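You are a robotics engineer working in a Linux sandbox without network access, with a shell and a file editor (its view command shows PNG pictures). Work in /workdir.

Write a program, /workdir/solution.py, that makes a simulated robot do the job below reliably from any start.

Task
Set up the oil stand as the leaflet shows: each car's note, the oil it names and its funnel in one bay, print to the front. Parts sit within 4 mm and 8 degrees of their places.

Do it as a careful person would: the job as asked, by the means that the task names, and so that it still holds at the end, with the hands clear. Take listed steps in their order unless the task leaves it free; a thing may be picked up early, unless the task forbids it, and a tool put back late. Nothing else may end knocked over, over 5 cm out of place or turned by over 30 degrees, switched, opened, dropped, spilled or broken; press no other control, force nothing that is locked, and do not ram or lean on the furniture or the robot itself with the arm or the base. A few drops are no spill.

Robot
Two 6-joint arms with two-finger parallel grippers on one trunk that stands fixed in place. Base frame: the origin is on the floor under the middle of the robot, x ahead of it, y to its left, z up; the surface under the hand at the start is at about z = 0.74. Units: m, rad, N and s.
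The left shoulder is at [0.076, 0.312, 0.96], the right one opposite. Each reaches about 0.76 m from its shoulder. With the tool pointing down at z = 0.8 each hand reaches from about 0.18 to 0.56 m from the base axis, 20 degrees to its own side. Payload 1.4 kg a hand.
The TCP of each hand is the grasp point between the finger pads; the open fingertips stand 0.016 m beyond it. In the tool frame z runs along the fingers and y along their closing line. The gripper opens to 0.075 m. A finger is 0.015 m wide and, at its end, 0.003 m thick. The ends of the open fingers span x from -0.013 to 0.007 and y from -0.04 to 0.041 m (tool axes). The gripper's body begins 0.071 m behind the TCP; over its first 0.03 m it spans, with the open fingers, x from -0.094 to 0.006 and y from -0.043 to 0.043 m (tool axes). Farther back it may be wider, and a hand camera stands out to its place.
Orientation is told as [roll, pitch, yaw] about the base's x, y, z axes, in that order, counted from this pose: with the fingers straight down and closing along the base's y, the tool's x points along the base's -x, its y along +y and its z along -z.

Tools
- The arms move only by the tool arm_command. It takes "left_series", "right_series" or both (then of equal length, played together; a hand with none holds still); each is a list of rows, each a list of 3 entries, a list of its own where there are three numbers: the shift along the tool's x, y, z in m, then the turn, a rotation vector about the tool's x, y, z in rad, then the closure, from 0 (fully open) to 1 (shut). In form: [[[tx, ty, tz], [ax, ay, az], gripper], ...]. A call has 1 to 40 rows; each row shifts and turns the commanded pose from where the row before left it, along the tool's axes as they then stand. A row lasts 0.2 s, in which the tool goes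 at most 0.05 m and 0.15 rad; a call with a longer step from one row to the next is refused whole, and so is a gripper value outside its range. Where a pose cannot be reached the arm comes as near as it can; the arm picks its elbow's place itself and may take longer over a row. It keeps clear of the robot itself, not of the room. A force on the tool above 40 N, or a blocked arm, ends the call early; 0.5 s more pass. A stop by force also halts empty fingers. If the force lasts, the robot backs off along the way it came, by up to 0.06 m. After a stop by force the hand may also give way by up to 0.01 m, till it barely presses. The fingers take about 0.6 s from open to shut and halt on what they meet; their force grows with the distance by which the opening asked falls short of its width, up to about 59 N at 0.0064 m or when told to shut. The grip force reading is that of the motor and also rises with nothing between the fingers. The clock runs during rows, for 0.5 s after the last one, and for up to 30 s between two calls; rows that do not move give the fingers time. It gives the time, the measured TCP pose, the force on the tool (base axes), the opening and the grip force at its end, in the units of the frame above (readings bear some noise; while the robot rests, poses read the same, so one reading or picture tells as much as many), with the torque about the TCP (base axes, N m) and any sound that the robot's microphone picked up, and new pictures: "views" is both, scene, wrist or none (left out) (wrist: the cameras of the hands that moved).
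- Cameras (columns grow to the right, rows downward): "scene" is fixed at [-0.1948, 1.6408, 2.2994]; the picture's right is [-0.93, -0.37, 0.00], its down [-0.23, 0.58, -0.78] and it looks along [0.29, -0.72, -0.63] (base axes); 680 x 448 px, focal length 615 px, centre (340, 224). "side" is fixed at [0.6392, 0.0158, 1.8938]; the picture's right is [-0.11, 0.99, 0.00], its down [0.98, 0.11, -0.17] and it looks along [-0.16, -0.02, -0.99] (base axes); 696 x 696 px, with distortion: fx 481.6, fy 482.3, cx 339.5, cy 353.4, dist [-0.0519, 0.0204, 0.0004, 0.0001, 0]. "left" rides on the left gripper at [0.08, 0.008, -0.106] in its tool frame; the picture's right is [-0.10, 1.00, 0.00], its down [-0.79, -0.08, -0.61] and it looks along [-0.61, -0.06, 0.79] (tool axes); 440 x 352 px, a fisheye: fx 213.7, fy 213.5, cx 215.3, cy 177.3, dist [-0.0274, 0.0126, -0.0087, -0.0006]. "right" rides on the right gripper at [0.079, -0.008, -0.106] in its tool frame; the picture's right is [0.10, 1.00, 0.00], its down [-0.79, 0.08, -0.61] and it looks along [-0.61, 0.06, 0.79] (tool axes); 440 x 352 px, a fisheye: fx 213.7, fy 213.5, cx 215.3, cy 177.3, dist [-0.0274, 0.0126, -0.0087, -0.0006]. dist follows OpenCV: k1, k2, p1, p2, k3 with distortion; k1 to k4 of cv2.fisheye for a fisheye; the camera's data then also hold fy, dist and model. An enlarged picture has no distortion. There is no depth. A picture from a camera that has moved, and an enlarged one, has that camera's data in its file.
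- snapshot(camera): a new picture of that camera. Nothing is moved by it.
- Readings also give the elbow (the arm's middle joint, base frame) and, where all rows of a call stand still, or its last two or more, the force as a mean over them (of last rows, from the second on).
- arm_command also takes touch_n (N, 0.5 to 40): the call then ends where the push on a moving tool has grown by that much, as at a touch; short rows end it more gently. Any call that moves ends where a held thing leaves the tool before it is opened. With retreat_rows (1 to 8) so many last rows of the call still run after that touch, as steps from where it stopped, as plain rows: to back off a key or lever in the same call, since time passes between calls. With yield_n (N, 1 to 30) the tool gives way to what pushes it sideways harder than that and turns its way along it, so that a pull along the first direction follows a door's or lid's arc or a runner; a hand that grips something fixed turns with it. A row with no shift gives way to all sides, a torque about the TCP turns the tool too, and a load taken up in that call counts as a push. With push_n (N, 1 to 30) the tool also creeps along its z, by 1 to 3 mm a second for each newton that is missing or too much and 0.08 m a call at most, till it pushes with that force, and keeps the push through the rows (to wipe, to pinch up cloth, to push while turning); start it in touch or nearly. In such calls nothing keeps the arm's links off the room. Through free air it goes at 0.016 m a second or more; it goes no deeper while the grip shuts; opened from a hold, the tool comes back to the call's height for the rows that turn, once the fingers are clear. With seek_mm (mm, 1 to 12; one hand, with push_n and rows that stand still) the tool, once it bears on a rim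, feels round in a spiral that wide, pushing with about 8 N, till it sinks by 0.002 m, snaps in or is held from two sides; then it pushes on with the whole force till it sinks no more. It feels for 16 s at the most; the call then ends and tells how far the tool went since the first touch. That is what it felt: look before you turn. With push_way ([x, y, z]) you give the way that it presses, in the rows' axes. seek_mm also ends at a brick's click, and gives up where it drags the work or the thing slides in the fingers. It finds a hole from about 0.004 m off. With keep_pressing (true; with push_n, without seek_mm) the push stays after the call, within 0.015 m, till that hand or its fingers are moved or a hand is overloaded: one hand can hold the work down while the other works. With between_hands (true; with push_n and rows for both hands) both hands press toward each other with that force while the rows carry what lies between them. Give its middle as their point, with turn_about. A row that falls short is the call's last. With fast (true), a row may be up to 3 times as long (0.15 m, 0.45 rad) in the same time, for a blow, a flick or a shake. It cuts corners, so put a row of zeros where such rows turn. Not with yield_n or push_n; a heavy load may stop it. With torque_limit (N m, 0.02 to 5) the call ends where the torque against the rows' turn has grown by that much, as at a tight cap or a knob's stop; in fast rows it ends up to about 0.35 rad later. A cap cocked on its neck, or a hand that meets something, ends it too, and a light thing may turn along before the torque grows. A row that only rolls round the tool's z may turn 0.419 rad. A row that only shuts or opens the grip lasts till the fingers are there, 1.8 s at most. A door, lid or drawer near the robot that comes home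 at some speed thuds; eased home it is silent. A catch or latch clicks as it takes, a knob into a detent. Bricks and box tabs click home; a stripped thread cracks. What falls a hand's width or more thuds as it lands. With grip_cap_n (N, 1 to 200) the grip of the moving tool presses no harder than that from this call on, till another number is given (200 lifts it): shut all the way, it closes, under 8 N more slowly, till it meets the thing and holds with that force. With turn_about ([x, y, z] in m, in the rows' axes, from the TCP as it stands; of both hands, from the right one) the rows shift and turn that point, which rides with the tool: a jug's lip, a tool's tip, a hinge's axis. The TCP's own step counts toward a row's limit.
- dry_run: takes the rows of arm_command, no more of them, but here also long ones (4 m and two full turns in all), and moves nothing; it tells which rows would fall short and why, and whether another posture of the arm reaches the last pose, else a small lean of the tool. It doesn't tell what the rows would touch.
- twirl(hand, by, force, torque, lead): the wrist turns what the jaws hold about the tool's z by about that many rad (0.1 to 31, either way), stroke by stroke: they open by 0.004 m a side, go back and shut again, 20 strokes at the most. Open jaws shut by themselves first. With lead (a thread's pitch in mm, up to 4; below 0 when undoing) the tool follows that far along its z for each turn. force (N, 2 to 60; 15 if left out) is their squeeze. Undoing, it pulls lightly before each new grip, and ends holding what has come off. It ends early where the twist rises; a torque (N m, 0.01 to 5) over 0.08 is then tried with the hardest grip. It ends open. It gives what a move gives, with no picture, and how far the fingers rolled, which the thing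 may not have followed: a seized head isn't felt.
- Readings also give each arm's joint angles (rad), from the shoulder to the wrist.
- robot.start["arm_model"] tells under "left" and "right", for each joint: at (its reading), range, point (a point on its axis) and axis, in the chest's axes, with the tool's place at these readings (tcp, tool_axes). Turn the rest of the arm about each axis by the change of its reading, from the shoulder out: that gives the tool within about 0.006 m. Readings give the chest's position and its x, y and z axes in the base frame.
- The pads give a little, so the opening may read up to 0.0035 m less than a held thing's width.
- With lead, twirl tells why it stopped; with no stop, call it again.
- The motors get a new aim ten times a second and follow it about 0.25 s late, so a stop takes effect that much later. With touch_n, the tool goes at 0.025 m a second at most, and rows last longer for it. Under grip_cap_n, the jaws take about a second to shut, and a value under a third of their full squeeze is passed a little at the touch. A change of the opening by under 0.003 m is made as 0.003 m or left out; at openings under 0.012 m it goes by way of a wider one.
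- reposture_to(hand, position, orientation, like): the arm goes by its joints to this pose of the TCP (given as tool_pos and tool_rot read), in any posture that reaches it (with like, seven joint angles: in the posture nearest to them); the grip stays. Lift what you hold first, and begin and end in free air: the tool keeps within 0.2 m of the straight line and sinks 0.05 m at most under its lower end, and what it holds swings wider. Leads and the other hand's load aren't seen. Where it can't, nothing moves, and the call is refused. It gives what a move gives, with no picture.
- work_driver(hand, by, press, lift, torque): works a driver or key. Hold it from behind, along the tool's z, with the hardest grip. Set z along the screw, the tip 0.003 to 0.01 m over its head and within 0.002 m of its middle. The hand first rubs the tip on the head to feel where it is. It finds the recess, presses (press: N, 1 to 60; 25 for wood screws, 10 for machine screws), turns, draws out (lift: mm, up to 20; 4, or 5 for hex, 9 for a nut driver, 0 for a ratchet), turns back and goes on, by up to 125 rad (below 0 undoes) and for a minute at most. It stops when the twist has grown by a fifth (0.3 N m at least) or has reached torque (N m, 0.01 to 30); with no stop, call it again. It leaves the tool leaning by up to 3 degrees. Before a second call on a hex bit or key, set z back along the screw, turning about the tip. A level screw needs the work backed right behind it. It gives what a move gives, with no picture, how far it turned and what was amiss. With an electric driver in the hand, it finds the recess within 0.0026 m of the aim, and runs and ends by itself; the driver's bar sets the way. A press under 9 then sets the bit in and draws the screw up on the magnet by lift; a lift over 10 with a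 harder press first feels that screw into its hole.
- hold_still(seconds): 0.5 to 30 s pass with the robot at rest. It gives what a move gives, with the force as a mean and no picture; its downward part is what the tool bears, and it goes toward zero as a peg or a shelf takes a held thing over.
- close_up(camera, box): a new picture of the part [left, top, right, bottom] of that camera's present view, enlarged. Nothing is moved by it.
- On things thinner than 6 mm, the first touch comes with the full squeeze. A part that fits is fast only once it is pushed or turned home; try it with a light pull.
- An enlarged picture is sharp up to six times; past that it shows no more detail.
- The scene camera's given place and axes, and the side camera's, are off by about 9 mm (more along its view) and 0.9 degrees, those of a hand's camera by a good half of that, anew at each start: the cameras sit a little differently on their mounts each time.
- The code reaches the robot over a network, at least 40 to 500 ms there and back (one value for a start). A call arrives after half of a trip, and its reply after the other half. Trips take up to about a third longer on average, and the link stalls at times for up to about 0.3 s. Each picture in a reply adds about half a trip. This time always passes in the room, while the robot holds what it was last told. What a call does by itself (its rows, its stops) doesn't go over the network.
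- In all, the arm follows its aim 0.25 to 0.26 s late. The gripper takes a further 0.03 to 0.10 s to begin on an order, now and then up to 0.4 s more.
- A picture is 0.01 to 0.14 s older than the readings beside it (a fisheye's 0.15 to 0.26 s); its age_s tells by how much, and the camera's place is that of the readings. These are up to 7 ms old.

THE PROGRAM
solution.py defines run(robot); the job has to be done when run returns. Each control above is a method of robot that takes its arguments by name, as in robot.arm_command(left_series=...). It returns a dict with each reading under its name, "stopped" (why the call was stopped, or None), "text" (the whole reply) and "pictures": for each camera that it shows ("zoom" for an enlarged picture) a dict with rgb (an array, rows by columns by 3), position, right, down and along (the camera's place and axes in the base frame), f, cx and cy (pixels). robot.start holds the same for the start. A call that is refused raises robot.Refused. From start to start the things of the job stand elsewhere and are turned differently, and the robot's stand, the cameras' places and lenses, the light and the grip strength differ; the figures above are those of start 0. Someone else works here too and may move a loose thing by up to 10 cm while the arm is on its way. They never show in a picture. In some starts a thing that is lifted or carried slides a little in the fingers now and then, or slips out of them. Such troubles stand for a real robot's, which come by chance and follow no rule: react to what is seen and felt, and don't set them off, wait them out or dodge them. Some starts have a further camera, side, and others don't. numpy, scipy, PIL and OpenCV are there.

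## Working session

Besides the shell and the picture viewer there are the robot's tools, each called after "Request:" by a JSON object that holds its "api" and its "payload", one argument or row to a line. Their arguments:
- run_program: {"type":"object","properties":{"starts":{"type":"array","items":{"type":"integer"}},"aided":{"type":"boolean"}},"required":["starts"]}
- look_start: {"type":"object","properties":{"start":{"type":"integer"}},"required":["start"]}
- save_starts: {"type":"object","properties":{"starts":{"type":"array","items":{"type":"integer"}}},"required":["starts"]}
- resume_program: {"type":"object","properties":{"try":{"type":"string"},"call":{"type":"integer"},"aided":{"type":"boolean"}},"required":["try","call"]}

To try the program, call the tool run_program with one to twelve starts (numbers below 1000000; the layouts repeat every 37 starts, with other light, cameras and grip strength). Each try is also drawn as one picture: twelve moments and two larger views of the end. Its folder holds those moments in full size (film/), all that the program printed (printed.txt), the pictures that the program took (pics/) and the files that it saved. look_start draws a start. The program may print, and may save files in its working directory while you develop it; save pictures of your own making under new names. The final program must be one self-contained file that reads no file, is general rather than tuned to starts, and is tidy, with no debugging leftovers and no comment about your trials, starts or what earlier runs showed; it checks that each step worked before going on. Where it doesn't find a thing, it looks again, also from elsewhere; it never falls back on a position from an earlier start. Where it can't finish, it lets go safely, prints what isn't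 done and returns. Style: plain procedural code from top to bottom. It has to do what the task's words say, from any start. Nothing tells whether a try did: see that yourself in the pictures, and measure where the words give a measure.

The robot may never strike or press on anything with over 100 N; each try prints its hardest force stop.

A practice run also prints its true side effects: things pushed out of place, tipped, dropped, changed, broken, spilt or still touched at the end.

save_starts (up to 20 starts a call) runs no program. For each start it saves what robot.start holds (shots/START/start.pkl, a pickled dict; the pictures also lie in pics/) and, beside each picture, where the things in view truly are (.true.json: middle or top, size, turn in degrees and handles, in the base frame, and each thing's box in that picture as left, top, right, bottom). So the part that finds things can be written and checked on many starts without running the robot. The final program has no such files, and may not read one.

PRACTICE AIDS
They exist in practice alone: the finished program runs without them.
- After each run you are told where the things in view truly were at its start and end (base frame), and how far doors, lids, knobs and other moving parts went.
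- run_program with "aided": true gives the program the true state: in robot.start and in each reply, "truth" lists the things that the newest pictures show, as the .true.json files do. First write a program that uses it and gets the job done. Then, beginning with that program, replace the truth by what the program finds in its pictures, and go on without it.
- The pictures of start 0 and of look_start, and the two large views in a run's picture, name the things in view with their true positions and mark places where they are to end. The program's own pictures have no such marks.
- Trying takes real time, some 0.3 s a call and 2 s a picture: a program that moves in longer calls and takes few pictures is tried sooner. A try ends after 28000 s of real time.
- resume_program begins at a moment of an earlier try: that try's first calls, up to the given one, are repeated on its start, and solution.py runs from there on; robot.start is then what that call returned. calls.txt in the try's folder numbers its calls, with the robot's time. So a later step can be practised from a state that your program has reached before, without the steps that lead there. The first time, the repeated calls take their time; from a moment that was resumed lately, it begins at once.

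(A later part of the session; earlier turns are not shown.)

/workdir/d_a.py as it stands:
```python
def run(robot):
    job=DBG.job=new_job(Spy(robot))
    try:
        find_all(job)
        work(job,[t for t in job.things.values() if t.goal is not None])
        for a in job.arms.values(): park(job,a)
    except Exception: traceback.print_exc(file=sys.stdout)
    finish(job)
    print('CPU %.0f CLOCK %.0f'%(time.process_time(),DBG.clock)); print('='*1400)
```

```bash
cd /workdir && cat p_calib.py p_plan.py p_move.py
```

```text
# ---------------------------------------------------------------- where the hands truly are
# The joint readings are off by some degrees. Every picture of the stand tells where the hand truly
# was, and a model of the arm (place of its base, joint offsets, slack at the tool) is fitted to that.

AHEAD = vec(0.48, 0.0, 0.74)
MODEL_SPREAD = vec(0.08, 0.1, 0.01, 0.005, 0.005, 0.05, 0.02, 0.02, 0.02, 0.055, 0.045, 0.035,
                   0.0007, 0.0007, 0.0007, 0.005, 0.005, 0.005)
MODEL_SLACK = vec(0.0007, 0.0007, 0.0007, 0.003, 0.003, 0.003)
STAND, BENCH_SPOTS = stand_shape(), dots(np.arange(-0.26, 0.17, 0.01), np.arange(-0.3, 0.3, 0.01), [0])


def new_arm(start, hand):
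    raw = start["pictures"][hand]
    U, _, V = np.linalg.svd(np.c_[raw["right"], raw["down"], raw["along"]])
    aim = read_pose(start, hand)
    return SimpleNamespace(hand=hand, aim=aim, q=read_joints(start, hand), closure=0.0, width=start[hand + "_gripper_width"],
                           mount=inv(aim) @ pose(U @ V, raw["position"]), mounts=[], model=np.zeros(18), sightings=[],
                           bias=np.eye(4), sag=np.zeros(6), held=None)


def base_of(model):
    return step(model[..., :6]) @ shift(-AHEAD)


def modelled(hand, model, q):
    return base_of(model) @ forward(hand, q + model[..., 6:12]) @ step(model[..., 12:])


def tool_at(arm, q):
    """The tool's true pose at these joint readings."""
    return arm.bias @ modelled(arm.hand, arm.model, q)


def joints_for(arm, T):
    """The readings at which the tool is truly at T, and how far they stay within the joints' ranges."""
    q, room = inverse(arm.hand, inv(arm.bias @ base_of(arm.model)) @ T @ inv(step(arm.model[12:])))
    q = q - arm.model[6:12]
    return q, np.minimum(room, np.minimum(q - LOW, HIGH - q).min(-1))


def refit_model(arm):
    q, seen, root = (np.array(column) for column in zip(*arm.sightings))
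    x = arm.model / MODEL_SPREAD
    for width in (30, 10, 5, 4):
        models = (x + np.vstack([np.zeros(18), 1e-3 * np.eye(18)])) * MODEL_SPREAD
        miss = (root @ unstep(inv(seen) @ modelled(arm.hand, models[:, None], q))[..., None])[..., 0]
        miss = (miss / np.sqrt(1 + (miss[0] ** 2).sum(1) / width ** 2)[:, None]).reshape(19, -1)
        J = (miss[1:] - miss[0]).T * 1e3
        x -= np.linalg.solve(J.T @ J + np.eye(18), J.T @ miss[0] + x)
    arm.model = x * MODEL_SPREAD


def place_picture(arm, pic, tool):
    """Give a picture the tool's pose, and read the bench's colour from it."""
    pic.tool, pic.T = tool, tool @ arm.mount
    uv = project(pic, BENCH_SPOTS[(np.abs(BENCH_SPOTS[:, :2]) > (0.09, 0.14)).any(1)])[None]
    colours = sample(pic.rgb, uv)[sample(pic.free, uv) > 0]
    if len(colours) > 30:
        arm.bench = np.maximum(np.median(colours, 0), 10)
    pic.bench = arm.bench


def fit_mount(arm, pic):
    """Correct the camera's place on the hand by the outlines of the fingers."""
    form, spread = finger_shape(arm.width), vec(0.006, 0.006, 0.006, 0.008, 0.008, 0.008)
    T = pic.tool
    if not arm.mounts:
        T = home_in([pic], form["marks"], T, spread * vec(1, 1, 1, 0, 0, 0), pic.T, 600)
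    found = fit([pic], form, T, spread, T @ inv(pic.tool) @ pic.T, reaches=(5, 4, 3, 2, 2, 2))
    if found.met > 0.6:
        arm.mounts.append(inv(found.T) @ pic.T)
        mount = arm.mount @ step(unstep(inv(arm.mount) @ np.array(arm.mounts)).mean(0))
        arm.sightings = [(q, seen @ arm.mount @ inv(mount), root) for q, seen, root in arm.sightings]
        arm.mount = mount


def sight_stand(arm, pic, others):
    """Find the stand in a picture, and let the arm's model learn from it."""
    def trial(T, spread, reaches):
        found = fit([pic], STAND, T, spread, pic.tool, others, reaches)
        return found if found.count > 40 else SimpleNamespace(met=0.0)
    near, far = vec(0.004, 0.004, 0.004, 0.02, 0.02, 0.02), vec(0.012, 0.012, 0.012, 0.06, 0.06, 0.06)
    wide = vec(0.06, 0.08, 0.01, 0.04, 0.04, 0.1) / (1 + min(len(arm.sightings), 4))
    found = trial(np.eye(4), near, (6, 4, 3, 2, 2))
    for _ in range(2 if arm.sightings else 5):
        if found.met < 0.58 and (found.met < 0.45 or len(arm.sightings) < 4):
            T = home_in([pic], STAND["marks"], np.eye(4), wide, count=1000)
            found = max(found, trial(T, far, (8, 6, 5, 4, 3, 3, 2, 2)), key=lambda f: f.met)
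    pic.met = found.met
    if found.met > 0.42:
        pic.seen = inv(found.T) @ pic.T
        pic.info = np.linalg.inv(np.linalg.inv(found.info + 1e-3 * np.eye(6)) + np.diag(MODEL_SLACK ** 2))
        arm.sightings.append((pic.q, pic.seen @ inv(arm.mount), np.linalg.cholesky(pic.info).T))
        refit_model(arm)


def best_tool(arm, pic):
    """Where the tool was for a picture, by the arm's model and the stand in that picture together."""
    tool = modelled(arm.hand, arm.model, pic.q)
    if pic.seen is None:
        return tool
    return tool @ step(MODEL_SLACK ** 2 * (pic.info @ unstep(inv(tool) @ pic.seen @ inv(arm.mount))))


# ---------------------------------------------------------------- room and routes

FAR = 0.03
JOINT_WEIGHTS = vec(1, 1, 0.8, 0.5, 0.4, 0.3)
SURROUNDINGS = neighbours() + [(np.eye(4), STAND["solids"])]
CROSSBEAM = np.array([solid(25, 0, 798, 862, 141, 420), solid(-50, 0, 862, 1800, 45, 45, 45)])
UNSEEN = np.eye(4), np.array([solid(0, 0, 0, 150, 300, 450)])
LINK_BALLS = {2: vec(*[(0, 0, z, 52) for z in range(0, 220, 40)]) * MM,
              3: vec((0, -18, 0, 42), (0, 18, 0, 42), (0, 0, -35, 36)) * MM,
              4: vec(*[(x, 0, 0, 38) for x in (-42, -14, 14, 42)]) * MM}


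def gaps(bodies, balls):
    """How far each ball (middle, radius) is from the nearest body, up to FAR."""
    flat = balls.reshape(-1, 4)
    gap = np.full(len(flat), FAR)
    for T, solids in bodies:
        p, reach = apply(inv(T), flat[:, :3]), flat[:, 3] + FAR
        near = np.arange(len(flat))
        for i in (2, 0, 1):
            low, high = (solids[:, i] - solids[:, 3 + i]).min(), (solids[:, i] + solids[:, 3 + i]).max()
            near = near[np.abs(p[near, i] - (low + high) / 2) < (high - low) / 2 + reach[near]]
        dx, dy, dz = np.moveaxis(np.abs(p[near, None] - solids[:, :3]) - solids[:, 3:6] + solids[:, 6:] * (1, 1, 0), -1, 0)
        across = corner_gap(dx, dy) - solids[:, 6]
        gap[near] = np.minimum(gap[near], corner_gap(across, dz).min(1) - flat[near, 3])
    return gap.reshape(balls.shape[:-1])


def corner_gap(a, b):
    return np.hypot(np.maximum(a, 0), np.maximum(b, 0)) + np.minimum(np.maximum(a, b), 0)


def carried(T, balls):
    points = apply(T, balls[:, :3])
    return np.concatenate([points, np.broadcast_to(balls[:, 3:], points.shape[:-1] + (1,))], -1)


def skin_balls(thing, T=np.eye(4)):
    return np.insert(apply(T, thing.form["skin"]), 3, 0.0, axis=-1)


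def arm_balls(arm, q, own):
    """The balls of the arm's links, the forearm's first, and then those given in the tool's frame."""
    frames = arm.bias @ base_of(arm.model) @ np.array(joint_frames(arm.hand, q + arm.model[6:12]))
    return np.concatenate([carried(frames[k], balls) for k, balls in LINK_BALLS.items()]
                          + [carried(frames[6] @ step(arm.model[12:]), own)], -2)


def own_balls(arm):
    balls = hand_balls(arm.width)
    return np.vstack([balls, skin_balls(arm.held, arm.held.in_hand)]) if arm.held else balls


def room(arm, q, bodies, own):
    """The arm's least clearance in each posture, from the bodies and of the hand from its own forearm."""
    balls = arm_balls(arm, q, own)
    fore, hand = balls[..., None, :len(LINK_BALLS[2]), :], balls[..., np.flatnonzero(np.hypot(own[:, 0], own[:, 1]) > 0.055) - len(own), None, :]
    to_self = np.linalg.norm(fore[..., :3] - hand[..., :3], axis=-1) - fore[..., 3] - hand[..., 3] + 0.02
    return np.minimum(gaps(bodies, balls).min(-1), to_self.min((-1, -2), initial=FAR))


def bodies_of(job, *left_out):
    names = [t.name for t in left_out if t]
    return [(t.T, t.form["solids"]) for t in job.things.values() if t.T is not None and t.name not in names]


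def trunk_pose(job):
    """The robot's base frame. The fingertips' readings tell it best."""
    offsets = [seen[:3, 3] - forward(arm.hand, q)[:3, 3] for arm in job.arms.values() for q, seen, _ in arm.sightings[:8]]
    return shift(np.mean(offsets, 0) if offsets else -AHEAD)


def scenery(job, *left_out):
    return SURROUNDINGS + [(job.trunk, CROSSBEAM)] + bodies_of(job, *left_out)


def obstacles(job, arm):
    return scenery(job, arm.held) + ([UNSEEN] if job.searching else [])


def between(a, b, grain=0.025):
    return np.linspace(a, b, 2 + int(np.abs(b - a).max() / grain))


def route(job, arm, goal):
    """Postures up to the goal, to each of which the arm can go straight by its joints, or None.

    The shortest chain through random postures is checked; a spot that is not free makes all ways near it dearer."""
    bodies, own = obstacles(job, arm), own_balls(arm)
    ends = np.array([arm.q, goal])
    end_tools, end_room = tool_at(arm, ends), room(arm, ends, bodies, own)
    up = arm.held.in_hand[:3, 2] if arm.held and arm.held.kind in UPRIGHT else None

    def free(q):
        tools = tool_at(arm, q)
        far, angle = apart(tools[:, None], end_tools)
        ok = room(arm, q, bodies, own) > np.minimum((end_room - 0.3 * np.maximum(end_room, 0) - 0.001 + 0.06 * far + 0.006 * angle).min(1), 0.02)
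        return ok if up is None else ok & (tools[:, 2, :3] @ up > min(0.85, (end_tools[:, 2, :3] @ up).min() - 0.1))

    if free(between(*ends)).all():
        return [goal]
    for count, scatter in ((400, 1.0), (1500, 1.3), (2500, 1.8)):
        away = [shift(d * way) @ T for T in end_tools for d in (0.02, 0.04, 0.07, 0.11)
                for way in (Z, -T[:3, 2], unit(Z - T[:3, 2]), unit(Z - 2 * X))]
        line = tool_at(arm, ends[0] + np.clip(RANDOM.uniform(-0.3, 1.3, (count, 1)), 0, 1) * (ends[1] - ends[0]))
        noise = RANDOM.normal(size=(count, 6)) * vec(0.07, 0.07, 0.06, 0.25, 0.25, 0.35) * RANDOM.uniform(0.2, scatter, (count, 1))
        tools = pose(spin(noise[:, 3:])[:, :3, :3] @ line[:, :3, :3], line[:, :3, 3] + noise[:, :3] + (-0.02, 0, 0.08))
        q, slack = joints_for(arm, np.concatenate([away, tools]))
        nodes = np.vstack([ends, q[slack > 0.05][free(q[slack > 0.05])][:400]])
        length = np.linalg.norm((nodes[:, None] - nodes) * JOINT_WEIGHTS, axis=-1)
        cost, checked = length + 0.12, np.zeros(length.shape, bool)
        for _ in range(count // 8):
            before = dijkstra(cost, indices=1, return_predecessors=True)[1]
            if before[0] < 0:
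                break
            chain = [0]
            while chain[-1] != 1:
                chain.append(before[chain[-1]])
            for i, j in zip(chain, chain[1:]):
                q = between(nodes[i], nodes[j])
                bad = [] if checked[i, j] else q[~free(q)]
                checked[i, j] = checked[j, i] = True
                if len(bad):
                    far = np.linalg.norm((nodes - bad[len(bad) // 2]) * JOINT_WEIGHTS, axis=1)
                    cost += 0.15 * np.exp((length - far - far[:, None]) / 0.03) * ~checked
                    cost[i, j] = cost[j, i] = 0
                    break
            else:
                return list(nodes[chain[1:]])
    return None


def in_view(pic, cameras, points):
    """For cameras like the picture's at these poses: how well each point would show, from 0 to 1."""
    v = apply(inv(cameras), points)
    inner = cv2.erode(pic.free, np.ones((15, 15), np.uint8), borderValue=0)
    return sample(inner, to_pixels(pic, v)) * np.minimum(0.2 / np.linalg.norm(v, axis=-1), 1)


def viewpoints(job, arm, points, screens, earlier, toward):
    """Postures, the best first, that show the points and the stand, and from other sides than earlier pictures.

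    The points may be wanted from the side that they look toward."""
    eyes = points[RANDOM.integers(len(points), size=8000)] + RANDOM.normal(size=(8000, 3)) * (0.13, 0.13, 0)
    eyes[:, 2] = RANDOM.uniform(0.15, 0.42, 8000)
    facing = spin(RANDOM.normal(size=(8000, 3)) * (0.5, 0.5, 0)) @ turn(Z, RANDOM.uniform(-np.pi, np.pi, 8000))
    q, slack = joints_for(arm, shift(eyes) @ facing @ pose(DOWN) @ shift(-arm.mount[:3, 3]))
    q = q[slack > 0.12]
    cameras = tool_at(arm, q) @ arm.mount
    ways = unit(cameras[:, None, :3, 3] - points)
    worth = in_view(arm.pic, cameras, points) * np.clip(2 * ways[..., 2], 0, 1) * np.exp(2 * ways @ toward)
    for pic in earlier:
        alike = np.exp(3 * ((ways * unit(pic.T[:3, 3] - points)).sum(-1) - 1))
        worth *= 1 - (0.3 + 0.7 * alike) * in_view(pic, pic.T, points)
    score = worth.mean(1) * (0.15 + (in_view(arm.pic, cameras, STAND["marks"][::4, :3]) > 0).mean(1) ** 2)
    for seen in arm.sightings[-8:]:
        score *= 1 - 0.5 * np.exp(-((q - seen[0]) ** 2).sum(1) / 0.7)
    score *= np.exp(-0.06 * np.abs(q - arm.q).sum(1))
    best = np.argsort(-score)[:600]
    best = best[room(arm, q[best], obstacles(job, arm), own_balls(arm)) > 0.025][:80]
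    hidden = blocked(np.tile(points, (len(best), 1)), np.repeat(cameras[best, :3, 3], len(points), 0), screens)
    shown = (worth[best] * ~hidden.reshape(len(best), len(points))).sum(1) / (worth[best].sum(1) + 1e-9)
    return q[best[np.argsort(-score[best] * shown ** 2)]]


# ---------------------------------------------------------------- moving and looking

PLAY, STIFFNESS = np.radians((0.2, 0.3, 0.2, 0.12, 0.22, 0.2)), vec(80, 80, 80, 10, 10, 10)
WEIGHT = {"tray": 1.6, "rail": 1.3, "funnel": 0.2, "bottle": 2.6, "note": 0.1}


class Setback(Exception):
    """A step did not work."""


def aimed_joints(arm):
    return inverse(arm.hand, arm.aim)[0]


def timed(arm, q, pace):
    """Tool poses, one for each row, along a close chain of postures, starting and ending gently."""
    T = forward(arm.hand, q)
    far, angle = apart(T[:-1], T[1:])
    length = np.r_[0, np.cumsum(np.maximum.reduce([far / 0.045, angle / 0.14, np.abs(np.diff(q, axis=0)).max(1) / 0.16]))]
    t = np.linspace(0, 1, int(1.5 * length[-1] / pace) + 3)[1:]
    return forward(arm.hand, np.array([np.interp(t * t * (3 - 2 * t) * length[-1], length, joint) for joint in q.T]).T)


def send(job, arm, poses, **options):
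    """Command the tool through these poses, as the robot reckons them. It takes rows to four decimals."""
    for i in range(0, len(poses), 40):
        aim, rows = arm.aim, []
        for T in poses[i:i + 40]:
            d = unstep(inv(aim) @ T).round(4)
            aim = aim @ step(d)
            rows.append([d[:3].tolist(), d[3:].tolist(), arm.closure])
        reply = job.robot.arm_command(**{arm.hand + "_series": rows}, **options)
        arm.aim, arm.q, arm.width = aim, read_joints(reply, arm.hand), reply[arm.hand + "_gripper_width"]
        if reply["stopped"] or "out of reach" in reply["text"]:
            arm.aim = read_pose(reply, arm.hand)
            raise Setback(f"the {arm.hand} arm ended early: {reply['stopped'] or 'out of reach'}")
    return reply


def give(arm, q):
    """How far the joints give under the held thing's weight."""
    if not arm.held:
        return 0.0
    frames = joint_frames(arm.hand, q + arm.model[6:12])
    middle = middle_of(arm.held, frames[6] @ arm.held.in_hand)
    levers = [np.cross(F[:, :3, axis], middle - F[:, :3, 3])[:, 2] for F, axis in zip(frames, (2, 1, 1, 1, 0, 2))]
    return -WEIGHT[arm.held.kind] * np.array(levers).T / STIFFNESS


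def follow(job, arm, chains, pace, touching=False):
    """Go along close chains of postures. Each joint is led by its load, its friction's play and the sag seen so far."""
    aim, poses = aimed_joints(arm), []
    for chain in chains:
        lead = arm.sag - give(arm, chain) + PLAY * np.clip(np.gradient(chain, axis=0) * len(chain) / 0.002, -1, 1)
        aims = np.vstack([aim, np.clip(chain + lead, LOW, HIGH)[1:]])
        poses.append(timed(arm, aims, pace))
        aim = aims[-1]
    send(job, arm, np.concatenate(poses))
    if not touching:
        arm.sag = np.clip(arm.sag + 0.7 * (chain[-1] - arm.q + aim - (chain + lead)[-1]), -0.06, 0.06)


def swing(job, arm, postures):
    """Go straight by the joints from one posture to the next."""
    follow(job, arm, [between(a, b) for a, b in zip([arm.q, *postures], postures)], 0.6 if arm.held else 1.0)
    arm.bias = np.eye(4)


def travel(job, arm, goal):
    """Go to a posture by a free route, with the other arm out of the way."""
    for other in job.arms.values():
        if other is not arm:
            park(job, other)
    postures = route(job, arm, goal)
    if postures is None:
        raise Setback(f"no free way for the {arm.hand} arm")
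    swing(job, arm, postures)


def parked_joints(arm):
    return vec(0.95 * SIDE[arm.hand], -0.2, 1.75, 1.4, 0, 0)


def park(job, arm):
    if np.abs(arm.q - parked_joints(arm)).max() > 0.05:
        postures = route(job, arm, parked_joints(arm))
        if postures is None:
            raise Setback(f"no way back for the {arm.hand} arm")
        swing(job, arm, postures)


def nearest_joints(arm, T):
    """Readings for tool poses. Where a joint is at its end, the foot of the held thing is still kept in its place."""
    foot, aim = arm.held.in_hand if arm.held else np.eye(4), T
    for _ in range(4):
        q = np.clip(joints_for(arm, aim)[0], LOW + 0.015, HIGH - 0.015)
        aim = shift((T @ foot - tool_at(arm, q) @ foot)[..., :3, 3]) @ aim
    return q


def glide(job, arm, *stops, pace=0.35, touching=False):
    """Go in straight lines through true poses of the tool."""
    chains, t = [], np.linspace(0, 1, 12)[:, None]
    for here, stop in zip([tool_at(arm, arm.q), *stops], stops):
        turning = (here @ spin(t * rotvec(inv(here) @ stop)))[:, :3, :3]
        chains.append(nearest_joints(arm, pose(turning, here[:3, 3] * (1 - t) + stop[:3, 3] * t)))
    follow(job, arm, chains, pace, touching)


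def settle(job, arm, tool, way, points, tolerance):
    """Bring the tool to rest at a true pose, as judged at some points that belong to it.

    Each try comes in along the same way, so that the joints' friction acts alike in all of them."""
    goal = nearest_joints(arm, tool)
    back = nearest_joints(arm, shift(-0.008 * way) @ tool) - goal
    back += PLAY * np.sign(back)
    for _ in range(4):
        follow(job, arm, [between(arm.q, goal + back), between(goal + back, goal)], 0.35)
        miss = apply(tool_at(arm, arm.q) @ inv(tool_at(arm, goal)), points) - points
        if np.linalg.norm(miss * (1, 1, 0.5), axis=1).max() < tolerance:
            break


def look(job, arm):
    """Take a picture with the hand's camera, and learn from it where the hand truly is."""
    pic = new_picture(send(job, arm, [arm.aim], views="wrist")["pictures"][arm.hand])
    pic.hand, pic.q, pic.seen = arm.hand, arm.q, None
    place_picture(arm, pic, modelled(arm.hand, arm.model, arm.q))
    if len(arm.mounts) < 4 and not arm.held:
        fit_mount(arm, pic)
        place_picture(arm, pic, pic.tool)
    arm.pic = pic = blot(pic, [apply(pic.tool, points) for points in hand_hulls(arm.width)])
    if arm.held:
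        arm.held.T = pic.tool @ arm.held.in_hand
    sight_stand(arm, pic, bodies_of(job))
    job.trunk = trunk_pose(job)
    place_picture(arm, pic, best_tool(arm, pic))
    arm.bias = pic.tool @ inv(modelled(arm.hand, arm.model, arm.q))
    return pic


def look_at(job, arm, points, earlier, thing=None, toward=0 * Z):
    """Take a picture of the points, which may lie on a thing, from a new side."""
    for q in viewpoints(job, arm, points, scenery(job, thing), earlier, toward)[:5]:
        if route(job, arm, q) is not None:
            travel(job, arm, q)
            return look(job, arm)
    raise Setback(f"no viewpoint for the {arm.hand} hand")


def rise(job, arm):
    """From wherever the hand starts, go up clear of the bench and out to its side."""
    above, slack = inverse(arm.hand, shift(max(1.0 - arm.aim[2, 3], 0) * Z) @ arm.aim)
    swing(job, arm, [above if slack > 0 else arm.q - vec(0, 0.45, 0, 0, 0, 0), parked_joints(arm)])


def find_stand(job, arm):
    """Look ahead, and then to either side, until the hand's camera has seen the stand and the fingers."""
    side = SIDE[arm.hand]
    for x, y, lean in ((0.33, 0.1, 0.15), (0.3, 0.2, 0.3), (0.36, 0.0, 0.2), (0.27, 0.08, 0.0)):
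        view = shift(vec(x, y * side, 1.02)) @ turn(Z, -0.3 * side) @ turn(Y, -lean - 0.15) @ pose(DOWN)
        swing(job, arm, [inverse(arm.hand, view)[0]])
        pic = look(job, arm)
        if arm.sightings and arm.mounts:
            return pic
    raise Setback(f"the {arm.hand} hand does not find the stand")
```

```bash
cd /workdir && cat p_find.py p_grasp.py
```

```text
# ---------------------------------------------------------------- finding things

UPRIGHT = ("tray", "rail", "bottle")
SURE, CLEAR = 0.35, 0.45
LYING_FUNNEL = shift(vec(0, 0.1, 0.0044)) @ turn(X, np.pi / 2 - 0.165) @ turn(Z, np.pi)
LYING_NOTE = shift(vec(-24, 0, 1) * MM) @ turn(Y, np.pi / 2)
RACK_SLOTS = [shift(vec(x, 0, 4) * MM) for x in (-42, 0, 42)]


def new_things():
    """The parts in the leaflet's order with their places, and then the other loose things."""
    def thing(name, form, place=None, rest=np.eye(4)):
        goal = None if place is None else shift(vec(*place) * MM)
        return SimpleNamespace(name=name, kind=name.split()[-1], form=form, goal=goal, rests=[rest],
                               T=None, in_hand=None, setbacks=[])
    things = [thing("drip tray", tray_shape(), (RAIL_X, 0, PLATE)), thing("funnel rail", rail_shape(), (RAIL_X, 0, POST_TOP))]
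    things += [thing(f"{c} funnel", funnel_shape(c), (RAIL_X, y, 33), LYING_FUNNEL) for c, y in BAY.items()]
    things += [thing(f"{body} bottle", bottle_shape(body, c), (POCKET_X, y, PLATE))
               for body, (c, y) in zip(("grey", "blue", "green"), BAY.items())]
    things += [thing(f"{c} note", note_shape(c.replace("orange", "vivid")), (SLOT_X, y, PLATE), LYING_NOTE) for c, y in BAY.items()]
    things += [thing("note rack", rack_shape()), thing("red bottle", bottle_shape("red", "red"))]
    return {t.name: t for t in things}


def on_bench(points, margin=0.0):
    x, y = points[..., 0], points[..., 1]
    inside = np.minimum.reduce([x + 0.285, 0.325 - y, (0.46 + x - y) * 0.707, y + 0.42, 0.4 - x])
    return (inside > margin) & ((x < 0.2 - margin) | (np.abs(y + 0.01) > 0.21 + margin))


def bench_grid(pitch, height=0.0):
    points = dots(np.arange(-0.28, 0.33, pitch), np.arange(-0.42, 0.33, pitch), [height])
    return points[on_bench(points)]


def middle_of(thing, T):
    return apply(T, thing.form["skin"].mean(0)[None])[..., 0, :]


def fitted(job, thing, pics, T, spread, about):
    """A thing's fit near T with its match, which tells how well edges and colours agree."""
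    others = scenery(job, thing)
    found = fit(pics, thing.form, T, spread, about, others)
    colours = likeness(pics, thing.form["marks"], found.T[None], others[1:], 0.5)[0]
    found.match = found.met * min(found.count / 30, 1) * np.clip(colours / 0.6, 0, 1)
    return found


def refine(job, thing, pics, T, slide=0.004, swing=0.06):
    """Fit a thing that rests on something level."""
    return fitted(job, thing, pics, T, vec(slide, slide, 1e-4, 1e-3, 1e-3, swing), shift(middle_of(thing, T)))


def search(job, thing, pics, spots):
    """The best fit of a thing that lies on the bench over one of the spots."""
    tints, fits = thing.form["marks"], []
    spots = spots[gaps(scenery(job, thing)[1:], np.insert(spots + 0.005 * Z, 3, 0, axis=1)) > 0]
    for rest in thing.rests:
        core = tints[np.argsort(np.linalg.norm(apply(rest, tints[:, :3])[:, :2], axis=1) + (tints[:, 4] < 0))[:8]]
        near = spots[np.argsort(-likeness(pics, core, shift(spots) @ rest))[:220]]
        poses = (shift(near)[:, None] @ turn(Z, np.arange(0, 2 * np.pi, np.pi / 15)) @ rest).reshape(-1, 4, 4)
        score = likeness(pics, tints[::len(tints) // 40 + 1], poses)
        for _ in range(3):
            T = poses[score.argmax()]
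            score[np.linalg.norm(middle_of(thing, poses) - middle_of(thing, T), axis=1) < 0.03] = -1
            T = home_in(pics, tints, T, vec(0.007, 0.007, 0, 0, 0, 0.2), shift(middle_of(thing, T)), 120)
            fits.append(refine(job, thing, pics, T, 0.006, 0.3))
            if fits[-1].match > 0.45:
                break
    best = max(fits, key=lambda found: found.match)
    if thing.kind == "bottle":
        best = max((refine(job, thing, pics, best.T @ turn(Z, k * np.pi / 3), 0.004, 0.4) for k in range(6)),
                   key=lambda found: found.met + 0.03 * np.clip(print_votes(job, thing, pics, found.T), -2, 2))
    return best


def shown_tone(job, thing, pic, points, tone):
    """The tone at those of a thing's points that show in a picture."""
    uv = project(pic, points)[None]
    shown = (sample(pic.free, uv)[0] > 0) & ~blocked(points, pic.T[:3, 3], scenery(job, thing), 0.003)
    return tone_of(pic, sample(pic.rgb, uv)[0, shown], np.array(tone))


def print_votes(job, thing, pics, T):
    """Evidence that a thing's print is where the pose T has it (above zero) or on its other side."""
    patch, votes = thing.form["print"], 0.0
    for pic in pics:
        for sign, face in ((1, T), (-1, T @ turn(Z, np.pi))):
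            facing = -unit(pic.T[:3, 3] - apply(face, patch).mean(0)) @ face[:3, 0]
            bare = shown_tone(job, thing, pic, apply(face, patch), thing.form["marks"][0, 3])
            if facing > 0.25 and len(bare) > 12:
                votes += sign * facing * len(bare) / len(patch) * np.clip(1 - 2.5 * np.median(bare), -1, 1)
    return votes


def survey(job):
    """Pictures of the whole bench, taken by both hands."""
    pics, points = [], bench_grid(0.05, 0.03)
    for arm in job.arms.values():
        rise(job, arm)
    for arm in job.arms.values():
        for other in job.arms.values():
            park(job, other)
        pics.append(find_stand(job, arm))
        for _ in range(5):
            pics.append(look_at(job, arm, points[points[:, 1] * SIDE[arm.hand] > -0.12], pics))
    for pic in pics:
        place_picture(job.arms[pic.hand], pic, best_tool(job.arms[pic.hand], pic))
    return pics


def turned_to_tab(funnel, pics, T):
    """A funnel's pose, turned about its axis to where its colour shows beyond its rim; and how clearly it does."""
    cones = [apply(T, np.vstack([hoop(*section, 4) for section in pair]) * MM) for pair in zip(FUNNEL, FUNNEL[1:])]
    poses = T @ turn(Z, np.radians(np.arange(0, 360, 1.5)))
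    points, weights, score = apply(poses, TAB), np.where(np.abs(TAB[:, 0]) < 0.006, 1 / 15, -1 / 20), 0
    for pic in pics:
        uv, view = project(pic, points), pic.T[:3, 3] - points.mean((0, 1))
        tone = np.clip(tone_of(pic, sample(pic.rgb, uv), funnel.form["marks"][0, 3]), 0, 1)
        size = min(0.2 * abs(view @ T[:3, 2]) / (view @ view), 1)
        score += size * (tone * sample(blot(pic, cones, 1).free, uv)) @ weights
    score = sum(np.roll(score, k) for k in range(-3, 4)) / 7 * (points[:, :, 2].min(1) > 0)
    return poses[score.argmax()], score.max()


def in_stand(thing, T):
    return np.all(np.abs(middle_of(thing, T)[:2]) < (0.085, 0.135))


def measure(job, thing, pics, T, tool=None):
    """Fit a thing near T, at rest or in the fingers of a tool."""
    about, spread, fits = shift(middle_of(thing, T)), vec(0.004, 0.004, 1e-4, 1e-3, 1e-3, 0.06), []
    if tool is not None:
        about, spread = tool, vec(0.0015, 0.0004, 0.0015, 0.015, 0.04, 0.015)
    elif in_stand(thing, T):
        spread = vec(0.003, 0.003, 0.003, 0.04, 0.04, 0.06)
    for widening in (0, 1, 4):
        guess = home_in(pics, thing.form["marks"], T, widening * spread, about) if widening else T
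        fits.append(fitted(job, thing, pics, guess, spread, about))
        best = max(fits, key=lambda found: found.met ** 2 * found.match * (1.5 if found is fits[0] else 1))
        if best.met > 0.75 and best.match > SURE:
            break
    return best


def seat_fits(job, thing, pics):
    """The fits of a thing in the places that are made for it."""
    seats = [] if thing.goal is None else [thing.goal]
    if thing.kind == "note":
        seats += list(job.things["note rack"].T @ np.array(RACK_SLOTS))
    return [refine(job, thing, pics, T, 0.002, 0.02) for T in seats]


def facing(job, thing, pics, T):
    """A pose like T in which the thing's tab or print is on the side where it shows; and how clearly it does.

    Of the two like poses of a thing that has neither, it is the one nearer to its pose in the stand."""
    if thing.kind == "funnel":
        return turned_to_tab(thing, pics, T)
    if "print" in thing.form:
        votes = print_votes(job, thing, pics, T)
        return (T @ turn(Z, np.pi), -votes) if votes < -0.2 else (T, votes)
    return T @ turn(Z, np.pi * (T[0, 0] < 0)), 1.0


def find(job, thing, pics):
    """Find a thing in these pictures and, as long as that is not sure, in new ones from other sides."""
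    pics, spots = list(pics), bench_grid(0.008)
    for looks in range(9):
        fits = [measure(job, thing, pics, thing.T)] if thing.T is not None else []
        if not (fits and fits[0].match > SURE):
            fits += [search(job, thing, pics, spots), *seat_fits(job, thing, pics)]
        found = max(fits, key=lambda f: f.match)
        note("find", thing, found)
        job.searching, toward = found.match < SURE, 0 * Z
        if found.match > SURE / 2:
            points = apply(found.T, thing.form["skin"][::5])
            expected = thing.T is not None and np.linalg.norm(middle_of(thing, found.T) - middle_of(thing, thing.T)) < 0.004
            sure = not job.searching and (expected or sum(in_view(pic, pic.T, points).mean() for pic in pics) > 1 - 0.1 * looks)
            T, clear = facing(job, thing, pics, found.T)
            if thing.kind == "funnel":
                points, toward = apply(found.T, hoop(*disc(142, 38)) * MM), found.T[:3, 2]
            if sure and (clear > CLEAR - 0.05 * looks or expected and thing.kind != "funnel"):
                thing.T = measure(job, thing, pics, T).T if thing.kind == "funnel" else T
                return
        else:
            points = bench_grid(0.04, 0.03)
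            if thing.T is not None and looks < 4:
                points = points[np.argsort(np.linalg.norm(points - middle_of(thing, thing.T), axis=1))[:25]]
        side = points[:, 1].mean() - job.trunk[1, 3] + (0.1 if looks % 2 else -0.1)
        pics.append(look_at(job, job.arms["left" if side > 0 else "right"], points, pics, thing, toward))
    raise Setback(f"the {thing.name} is not to be found")


def find_all(job):
    pics, things = survey(job), job.things
    loose = [t for kind in ("bottle", "funnel", "rack", "rail", "tray") for t in things.values() if t.kind == kind]
    for thing in loose:
        found = search(job, thing, pics, bench_grid(0.008))
        thing.T = facing(job, thing, pics, found.T)[0] if found.match > SURE / 2 else None
    for thing in loose:
        if thing.T is not None or thing.name != "red bottle":
            find(job, thing, pics)
    for thing in things.values():
        if thing.kind == "note":
            found = max(seat_fits(job, thing, pics), key=lambda f: f.match)
            thing.T = facing(job, thing, pics, found.T)[0]
            if found.match < SURE / 3:
                find(job, thing, pics)
    job.pics = pics


# ---------------------------------------------------------------- choosing grasps


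def grasps(points, yaws, leans, pad):
    """Tool poses, closing level, that put a point of the pads on one of the given points; and a cost for each."""
    points = vec(*points) * MM
    index, yaw, lean = dots(range(len(points)), np.radians(yaws), np.radians(leans)).T
    at = points[index.astype(int)]
    poses = shift(at) @ turn(Z, yaw) @ turn(Y, -lean) @ pose(DOWN) @ shift(-vec(*pad) * MM)
    return poses, 0.4 * lean ** 2 + 400 * at[:, 1] ** 2


def side_grasps(walls, offsets, tip_height, leans):
    """Grasps that close along a thing's x, with the lowest corner of the fingertips at a height."""
    poses, costs = grasps([(x, y, tip_height) for x in walls for y in offsets], (-90, 90), leans, (1.2, 0, 16))
    return shift(0.0062 * np.abs(poses[:, 2, :1]) * Z) @ poses, costs


def hooks():
    """Poses of the shut fingers in the rail's middle hole, and a cost for each."""
    tilt, yaw = np.radians(dots(range(0, 41, 10), range(0, 360, 15)).T)
    return shift(0.004 * Z) @ turn(Y, tilt) @ turn(Z, yaw) @ pose(DOWN) @ shift(-FINGER_TIP * Z), 2 * tilt ** 2


def leanings(hinge, *degrees):
    """Ways to let a thing go leaning toward the robot, about an edge at x = hinge; and a cost for each."""
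    return shift(hinge * MM * X) @ turn(Y, -np.radians(degrees)) @ shift(-hinge * MM * X), 0.25 * np.arange(len(degrees)) ** 2


def handling(options, width, wide, release, force, entry=0, settings=None, corner=(0, 0, 0), tilt=(0, 0, 0), inward=(0, 0, 0)):
    """A way to hold a thing: its width in the fingers, their opening on the way to it and on letting go, their
    force, how deep it sits in its place, and the poses in which it may be let go there (none: it is not lifted)."""
    return SimpleNamespace(grasps=options[0], costs=options[1], width=width * MM, wide=wide * MM, release=release * MM,
                           force=force, entry=entry * MM, settings=settings, tipping=vec(corner, tilt, inward) * vec(MM, np.pi / 180, MM)[:, None])


ROLLS = np.radians(np.arange(-150, 181, 30))
RIM_GRASPS = grasps([(0, 0, 140.5)], [*range(45, 136, 5), *range(225, 316, 5)], range(-75, 91, 5), (-2, 0, 4))
CARRYING = {
    "tray": handling(side_grasps((-23.5, 23.5), range(-40, 41, 10), 9, range(-30, 46, 5)), 2.5, 16, 6, 40, 6,
                     leanings(-24.5, 0, 3, 6), (-24.5, 102.5, 0), (-2.5, -6, 0), (4, -5, 0)),
    "rail": handling(side_grasps((0,), range(-60, 61, 10), 2.5, range(-30, 51, 5)), 40, 54, 50, 50, 17, leanings(-7, 0, 4, 8, 12)),
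    "funnel": handling(RIM_GRASPS, 56, 73, 66, 15, 88, (turn(Z, ROLLS), 0.6 * np.abs(ROLLS))),
    "bottle": handling(grasps([(0, 0, 137)], range(0, 360, 10), range(-16, 81, 8), (-0.5, 0, 7)), 30, 52, 42, 45, 18, leanings(0, 0)),
    "note": handling(side_grasps((0,), (0, -10, 10), 36, range(-30, 51, 5)), 2, 18, 8, 30, 10.5,
                     leanings(0, 6.5), (0, 34, 0), (-9, 0, 0), (0, -4, 0)),
}
TWISTING, DRAGGING = handling(RIM_GRASPS, 56, 73, 66, 10), handling(hooks(), 0, 0, 0, 10)
STAND_OFF, LIFT, EXTRA_MOVE = 0.045, 0.022, 3.0


def sunk(thing, hold, T):
    """How deep a thing at T sits in the stand or, if it is a note, in the rack."""
    return hold.entry * (thing.kind == "note" or in_stand(thing, T))


def clear_height(thing, hold, T):
    """How far a thing is lifted from T."""
    return LIFT + sunk(thing, hold, T) if hold.settings else 0.0


def reach_costs(arm, hold, T, height):
    """Postures at each grasp, backed off from it and lifted, and their cost by the joints' ranges."""
    tools = T[..., None, :, :] @ hold.grasps
    q, slack = joints_for(arm, np.array([tools, tools @ shift(-STAND_OFF * Z), shift(height * Z) @ tools]))
    slack = slack.min(0)
    return q, np.where(slack > 0.035, 2.5 * np.exp(-np.maximum(slack, 0) / 0.12), np.inf)


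def grasp_costs(job, thing, hold, T, opening):
    """The cost of every grasp of a thing at T, for one hand after the other. It is infinite where there is no room."""
    height, bodies, result = clear_height(thing, hold, T), scenery(job, thing), []
    loose, tight = hand_balls(opening), hand_balls(hold.width)
    tips = loose[:, 2] > -0.025
    lifted = gaps(bodies, skin_balls(thing, shift(height * Z) @ T)).min() if height else FAR
    for arm in job.arms.values():
        q, costs = reach_costs(arm, hold, T, height)
        ok, least = np.flatnonzero(np.isfinite(costs)), np.full(len(costs), lifted)
        for way, own, give, others in ((1, loose[~tips], 0, [(T, thing.form["solids"])]), (2, tight[~tips], 0, []), (1, loose[tips], 0.002, [])):
            for t in (0, 1, 0.5):
                gap = room(arm, q[0, ok] * (1 - t) + q[way, ok] * t, bodies + others, own)
                least[ok] = np.minimum(least[ok], 4 * (gap + give) if give else gap)
                ok = ok[least[ok] > 0]
        result.append(costs + np.where(least > 0, 2.5 * np.exp(-np.maximum(least, 0) / 0.005), np.inf))
    return np.concatenate(result)


def own_costs(job, thing, hold):
    """The cost of every grasp in itself, for one hand after the other. Grasps like those that went wrong cost more."""
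    costs = {hand: hold.costs.copy() for hand in job.arms}
    for move in thing.setbacks:
        far, angle = apart(move.grasp, hold.grasps)
        costs[move.arm.hand] += np.exp(-(far / 0.02) ** 2 - (angle / 0.3) ** 2)
    return np.concatenate(list(costs.values()))


def new_move(job, thing, hold, k, target, cost):
    arm = list(job.arms.values())[k // len(hold.grasps)]
    return SimpleNamespace(thing=thing, hold=hold, arm=arm, grasp=hold.grasps[k % len(hold.grasps)],
                           origin=thing.T, target=target, cost=cost)


def setting_costs(job, thing, hold):
    """For every grasp, the cost of setting a thing into its place, and the pose in which it is let go."""
    poses = thing.goal @ hold.settings[0]
    costs = np.array([grasp_costs(job, thing, hold, T, hold.release) for T in poses]) + hold.settings[1][:, None]
    return costs.min(0), poses[costs.argmin(0)]


def are_free(job, thing, poses, margin):
    """Which of these poses on the bench have room for the thing."""
    skin = skin_balls(thing, poses)[:, ::3]
    return on_bench(skin, 0.75 * margin).all(1) & (gaps(scenery(job, thing)[1:], skin).min(1) > margin)


def free_stops(job, thing):
    """Poses in which a thing can be set down on the bench for a while."""
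    spots = bench_grid(0.045)
    spots = spots[(spots[:, 0] < 0.12) & (spots[:, 1] > -0.3)]
    poses = (shift(spots)[:, None] @ turn(Z, np.arange(0, 2 * np.pi, np.pi / 6))).reshape(-1, 4, 4)
    return poses[are_free(job, thing, poses, 0.02)]


def plan_carry(job, thing, later=None):
    """The next move of a thing on its way to its place. Its cost is infinite where there is no way.

    If no grasp serves for the whole way, it goes by way of one or two stops. With `later`, the job as it
    will stand at the thing's turn, it is only brought to a stop from which it can go on then."""
    hold = CARRYING[thing.kind]
    here, own = grasp_costs(job, thing, hold, thing.T, hold.wide), own_costs(job, thing, hold)
    there, settings = setting_costs(later or job, thing, hold)
    direct = here + own + there + (np.inf if later else 0)
    stops = free_stops(job, thing) if direct.min() > EXTRA_MOVE + 1 and thing.kind in UPRIGHT else []
    if len(stops) and np.isfinite(here.min() + there.min()):
        via = np.hstack([reach_costs(arm, hold, stops, LIFT)[1] for arm in job.arms.values()])
        via += 1.5 * np.linalg.norm(stops[:, :2, 3] - (-0.17, 0), axis=1)[:, None]
        checked = set()
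        for _ in range(60):
            last = EXTRA_MOVE + (via + own + there).min(1)
            onward = via + last[:, None]
            earlier = EXTRA_MOVE + (via + own + onward.min(0)).min(1)
            total = here + own + via + np.minimum(last, earlier)[:, None]
            first, k = np.unravel_index(total.argmin(), total.shape)
            if total.min() >= direct.min():
                break
            second = first if last[first] <= earlier[first] else onward[:, (via[first] + own + onward.min(0)).argmin()].argmin()
            if checked >= {first, second}:
                return new_move(job, thing, hold, k, stops[first], total.min())
            for stop in {first, second} - checked:
                for scene in filter(None, (job, later)):
                    via[stop] = np.maximum(via[stop], grasp_costs(scene, thing, hold, stops[stop], hold.wide))
                checked.add(stop)
    k = direct.argmin()
    return new_move(job, thing, hold, k, settings[k], direct[k])


def plan_slide(job, thing, hold, path, rest):
    """The move that slides a thing along a path of poses as far as pays, given the cost of the rest from each."""
    costs = np.maximum.accumulate([grasp_costs(job, thing, hold, T, hold.wide) for T in path])
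    costs = (costs + own_costs(job, thing, hold) + np.array(rest)[:, None])[1:]
    i, k = np.unravel_index(costs.argmin(), costs.shape)
    return new_move(job, thing, hold, k, path[i + 1], costs[i, k])


def plan_twist(job, funnel):
    """The move that turns a funnel in its hole, as far toward its proper turn as one grasp allows."""
    angle = rotvec(inv(funnel.goal) @ funnel.T)[2]
    angles = np.linspace(angle, 0, 2 + int(abs(angle) / 0.25))
    path = np.concatenate([[funnel.T], funnel.goal @ turn(Z, angles[1:])])
    return plan_slide(job, funnel, TWISTING, path, 3 * np.sqrt(np.abs(angles)))


def plan_drag(job, rail):
    """The move that draws the rail over the bench, away from the robot, to where it can be gripped."""
    hold, moves = CARRYING["rail"], []
    onward = own_costs(job, rail, hold) + setting_costs(job, rail, hold)[0]
    for way in (X, unit(X + Y), unit(X - Y)):
        path = shift(np.arange(0, 0.1, 0.012)[:, None] * way) @ rail.T
        free = np.minimum.accumulate(np.r_[True, are_free(job, rail, path[1:], 0.004)])
        rest = [(grasp_costs(job, rail, hold, T, hold.wide) + onward).min() if ok else np.inf for T, ok in zip(path, free)]
        moves.append(plan_slide(job, rail, DRAGGING, path, rest))
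    return min(moves, key=lambda move: move.cost)


def foresee(job, count):
    """The job as it will stand when so many parts are set."""
    things = [SimpleNamespace(**{**vars(t), "T": t.goal}) if i < count else t for i, t in enumerate(job.things.values())]
    return SimpleNamespace(**{**vars(job), "things": {t.name: t for t in things}})


def plan_clearing(job, part):
    """The move that takes a bottle aside which would be in this part's way or hard to get at after it, or None."""
    def taking(scene, thing):
        return grasp_costs(scene, thing, CARRYING[thing.kind], thing.T, CARRYING[thing.kind].wide)

    def effort(left_out):
        scene = SimpleNamespace(**{**vars(job), "things": {n: t for n, t in job.things.items() if n not in left_out}})
        here, there = taking(scene, part), setting_costs(scene, part, CARRYING[part.kind])[0]
        return min((here + there).min(), here.min() + there.min() + EXTRA_MOVE * (1 if part.kind in UPRIGHT else 3), 20)

    names = list(job.things)
    now = names.index(part.name)
    bottles = [t for t in list(job.things.values())[now + 1:] if t.kind == "bottle" and t.goal is not None]
    aside = []
    for bottle in bottles:
        before, after, last = (taking(foresee(job, count), bottle).min() for count in (now, now + 1, names.index(bottle.name)))
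        if last > 1.2 and after > before + 0.3:
            aside.append(bottle)
    if bottles and effort([]) > effort([t.name for t in bottles]) + 0.9:
        aside += sorted(bottles, key=lambda bottle: -effort([t.name for t in bottles if t is not bottle]))[:1]
    moves = (plan_carry(job, bottle, foresee(job, names.index(bottle.name))) for bottle in aside)
    return next((move for move in moves if np.isfinite(move.cost)), None)


def hangs(thing):
    """Whether a thing is a funnel that hangs in its own hole, however it is turned."""
    return thing.kind == "funnel" and np.linalg.norm(apply(inv(thing.goal) @ thing.T, 0.087 * Z[None]) - 0.087 * Z) < 0.007


def next_move(job, part):
    if hangs(part):
        return plan_twist(job, part)
    move = plan_clearing(job, part) or plan_carry(job, part)
    if move.thing.kind == "rail" and move.cost > EXTRA_MOVE and not in_stand(part, part.T):
        drag = plan_drag(job, part)
        return drag if drag.cost + 0.5 < move.cost else move
    return move
```

```bash
cd /workdir && cat p_job.py; ./mk sol d_base.py d_a.py; nproc
```

```text
# ---------------------------------------------------------------- picking and placing


def grip(job, arm, width, **options):
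    arm.closure = float(np.clip(1 - width / OPENING, 0, 1))
    send(job, arm, [arm.aim], **options)


def holds(arm, hold):
    return arm.closure == 1 and (hold.width == 0 or -min(0.006, 0.6 * hold.width) < arm.width - hold.width < 0.004)


def take_hold(job, move):
    """Go to a thing, see that it is still there, and shut the fingers on it."""
    thing, arm, hold = move.thing, move.arm, move.hold
    grip(job, arm, hold.wide)
    travel(job, arm, joints_for(arm, thing.T @ move.grasp @ shift(-STAND_OFF * Z))[0])
    pics = [look(job, arm)]
    found = measure(job, thing, pics, thing.T)
    T, clear = facing(job, thing, pics, found.T)
    if clear > CLEAR and apart(T, found.T)[1] > 0.1 and "tray" != thing.kind != "rail":
        found = measure(job, thing, pics, T)
    note("pre-grasp", thing, found)
    far, angle = apart(found.T @ move.grasp, thing.T @ move.grasp)
    if found.match < SURE / 2 or far > 0.008 or angle > 0.2:
        raise Setback(f"the {thing.name} is not where it was")
    thing.T = move.origin = found.T
    tool = thing.T @ move.grasp
    near = tool @ shift(-0.02 * Z)
    settle(job, arm, near, tool[:3, 2], near[None, :3, 3], 0.0015)
    glide(job, arm, tool)
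    grip(job, arm, 0, grip_cap_n=hold.force)
    note("gripped", thing, None, arm, tool)
    if not holds(arm, hold):
        raise Setback(f"the fingers missed the {thing.name}")
    arm.held, thing.in_hand = thing, shift((inv(tool_at(arm, arm.q)) @ tool)[:3, 3] * (1, 0, 1)) @ inv(move.grasp)


def look_in_hand(job, arm, hold):
    """See how the held thing sits in the fingers."""
    thing, pic = arm.held, look(job, arm)
    if not holds(arm, hold):
        raise Setback(f"the {thing.name} has slipped")
    found = measure(job, thing, [pic], thing.T, pic.tool)
    note("in hand", thing, found, arm)
    if found.match > SURE / 1.5:
        thing.T, thing.in_hand = found.T, inv(pic.tool) @ found.T


def lower(job, arm, tool, rim):
    """Let the held thing down past a rim, which is so high over its goal.

    On the rim it is rubbed about; a funnel, which would swing in the fingers, is lifted and tried beside."""
    over, on, under = (shift((rim + height) * Z) @ tool for height in (0.006, -0.006, -0.012))
    zigzag = vec((0.7, 0, 0), (-1, 0, 0), (1, 0.7, 0), (-1, 0.7, 0), (1, -0.7, 0), (-1, -0.7, 0), (0, 0, 0))
    tries = [(0.1, [*(shift(reach * zigzag) @ on), under]) for reach in (0.004, 0.006, 0.008)]
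    if arm.held.kind == "funnel":
        tries = [(0.2, [over, *(shift(0.009 * way) @ [over, under])]) for way in (X, Y, -X, -Y)]
    for pace, stops in [(0.2, [under]), *tries]:
        glide(job, arm, *stops, pace=pace, touching=True)
        note("down %d" % len(stops), arm.held, None, arm, tool)
        if (tool_at(arm, arm.q) - tool)[2, 3] < rim - 0.0045:
            return
    raise Setback(f"the {arm.held.name} does not go into its place")


def hold_over(job, arm, hold, T):
    """Bring the held thing to rest at a pose, by what the camera sees."""
    thing, skin = arm.held, arm.held.form["skin"]
    for _ in range(2):
        look_in_hand(job, arm, hold)
        settle(job, arm, T @ inv(thing.in_hand), -Z, apply(T, skin[skin[:, 2] < 0.001]), 0.001)
        note("hover", thing, None, arm, T @ inv(thing.in_hand))


def place(job, arm, hold, target):
    """Set the held thing down. Into a tight place it goes with one corner first, which is then drawn to the walls."""
    thing, rim, side = arm.held, sunk(arm.held, hold, target), SIDE[arm.hand]
    corner, tilt, inward = hold.tipping * (rim > 0) * vec((1, side, 1), (side, 1, 1), (1, side, 1))
    tipped = target @ shift(corner) @ spin(tilt) @ shift(-corner)
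    entry, pressed = shift(inward) @ tipped, shift(-1.4 * inward - 0.003 * Z)
    travel(job, arm, nearest_joints(arm, shift(clear_height(thing, hold, target) * Z) @ target @ inv(thing.in_hand)))
    hold_over(job, arm, hold, shift((rim + 0.008) * Z) @ entry)
    hand = inv(thing.in_hand)
    if rim > 0.008:
        lower(job, arm, entry @ hand, rim)
    glide(job, arm, shift(-0.002 * Z) @ entry @ hand, pace=0.25, touching=True)
    note("bottom", thing, None, arm, entry @ hand)
    if inward.any():
        glide(job, arm, pressed @ tipped @ hand, pressed @ target @ hand, pace=0.2, touching=True)
        note("level", thing, None, arm, target @ hand)


def let_go(job, arm, hold, target):
    """Leave the weight to the support, open the fingers and draw them back."""
    tool = tool_at(arm, arm.q)
    if arm.held:
        arm.held.T, arm.held = tool @ arm.held.in_hand if in_stand(arm.held, target) else target, None
    glide(job, arm, tool, touching=True)
    grip(job, arm, max(hold.release, arm.width + hold.release - hold.width) if arm.closure == 1 else arm.width)
    glide(job, arm, tool @ shift(-STAND_OFF * Z))


def carry_out(job, move):
    thing, arm, hold = move.thing, move.arm, move.hold
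    take_hold(job, move)
    if hold is DRAGGING:
        glide(job, arm, move.target @ move.grasp, touching=True)
    elif hold is TWISTING:
        glide(job, arm, shift(0.005 * Z) @ move.target @ inv(thing.in_hand))
        look_in_hand(job, arm, hold)
        for height in (0.005, -0.002):
            glide(job, arm, shift(height * Z) @ move.target @ inv(thing.in_hand), touching=height < 0)
        note("bottom", thing, None, arm, move.target @ inv(thing.in_hand))
    else:
        glide(job, arm, shift(clear_height(thing, hold, thing.T) * Z) @ thing.T @ inv(thing.in_hand))
        look_in_hand(job, arm, hold)
        place(job, arm, hold, move.target)
    let_go(job, arm, hold, move.target)
    find(job, thing, [look(job, arm)])


def recover(job, move):
    """After a setback: put back what is still held, get the hand free, and find the thing again."""
    thing, arm, hold = move.thing, move.arm, move.hold
    send(job, arm, [arm.aim])
    if arm.held and holds(arm, hold) and hold.settings:
        try:
            glide(job, arm, shift(LIFT * Z) @ tool_at(arm, arm.q))
            place(job, arm, hold, move.origin)
        except Setback as setback:
            print(setback)
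    if arm.held and not holds(arm, hold):
        arm.held = None
    if arm.closure == 1:
        let_go(job, arm, hold, move.origin)
    find(job, thing, [look(job, arm)])


def is_set(part):
    """Whether a part is down in its seat, which then leaves it no more play than is allowed, and faces the right way."""
    if part.T is None:
        return False
    move = middle_of(part, part.T) - middle_of(part, part.goal)
    angles = np.degrees(rotvec(part.T @ inv(part.goal)))
    height, yaw = {"tray": (0.0018, 6), "funnel": (0.005, 3.5)}.get(part.kind, (0.004, 15))
    return np.linalg.norm(move[:2]) < 0.006 and move[2] < height and abs(angles[2]) < yaw and np.hypot(*angles[:2]) < 11


def set_part(job, part):
    """Make one move after the other until a part is seen in its place."""
    failed = None
    for _ in range(14):
        move = failed
        try:
            if failed:
                recover(job, failed)
                failed = None
            if is_set(part):
                part.T = part.goal if part.kind in UPRIGHT else part.T
                return
            move = next_move(job, part)
            show(move)
            if not np.isfinite(move.cost):
                break
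            carry_out(job, move)
        except Setback as setback:
            print("SETBACK", setback)
            failed = move
            move.thing.setbacks.append(move)
    raise Setback(f"the {part.name} could not be set")


def all_still_set(job, parts):
    """Look over the stand with both hands, and find in these pictures the parts that a touch could have moved."""
    loose = [part for part in parts if part.kind not in ("tray", "rail")]
    points, pics = np.vstack([apply(part.T, part.form["marks"][::6, :3]) for part in loose]), []
    for arm in job.arms.values():
        pics.append(look_at(job, arm, points, pics, toward=unit(2 * Z - X)))
    for part in loose:
        find(job, part, pics)
    return all(is_set(part) for part in parts)


def new_job(robot):
    return SimpleNamespace(robot=robot, arms={hand: new_arm(robot.start, hand) for hand in SIDE}, things=new_things(),
                           searching=True, trunk=shift(-AHEAD))


def work(job, parts):
    for _ in range(3):
        for part in parts:
            set_part(job, part)
        if all_still_set(job, parts):
            return
2
```

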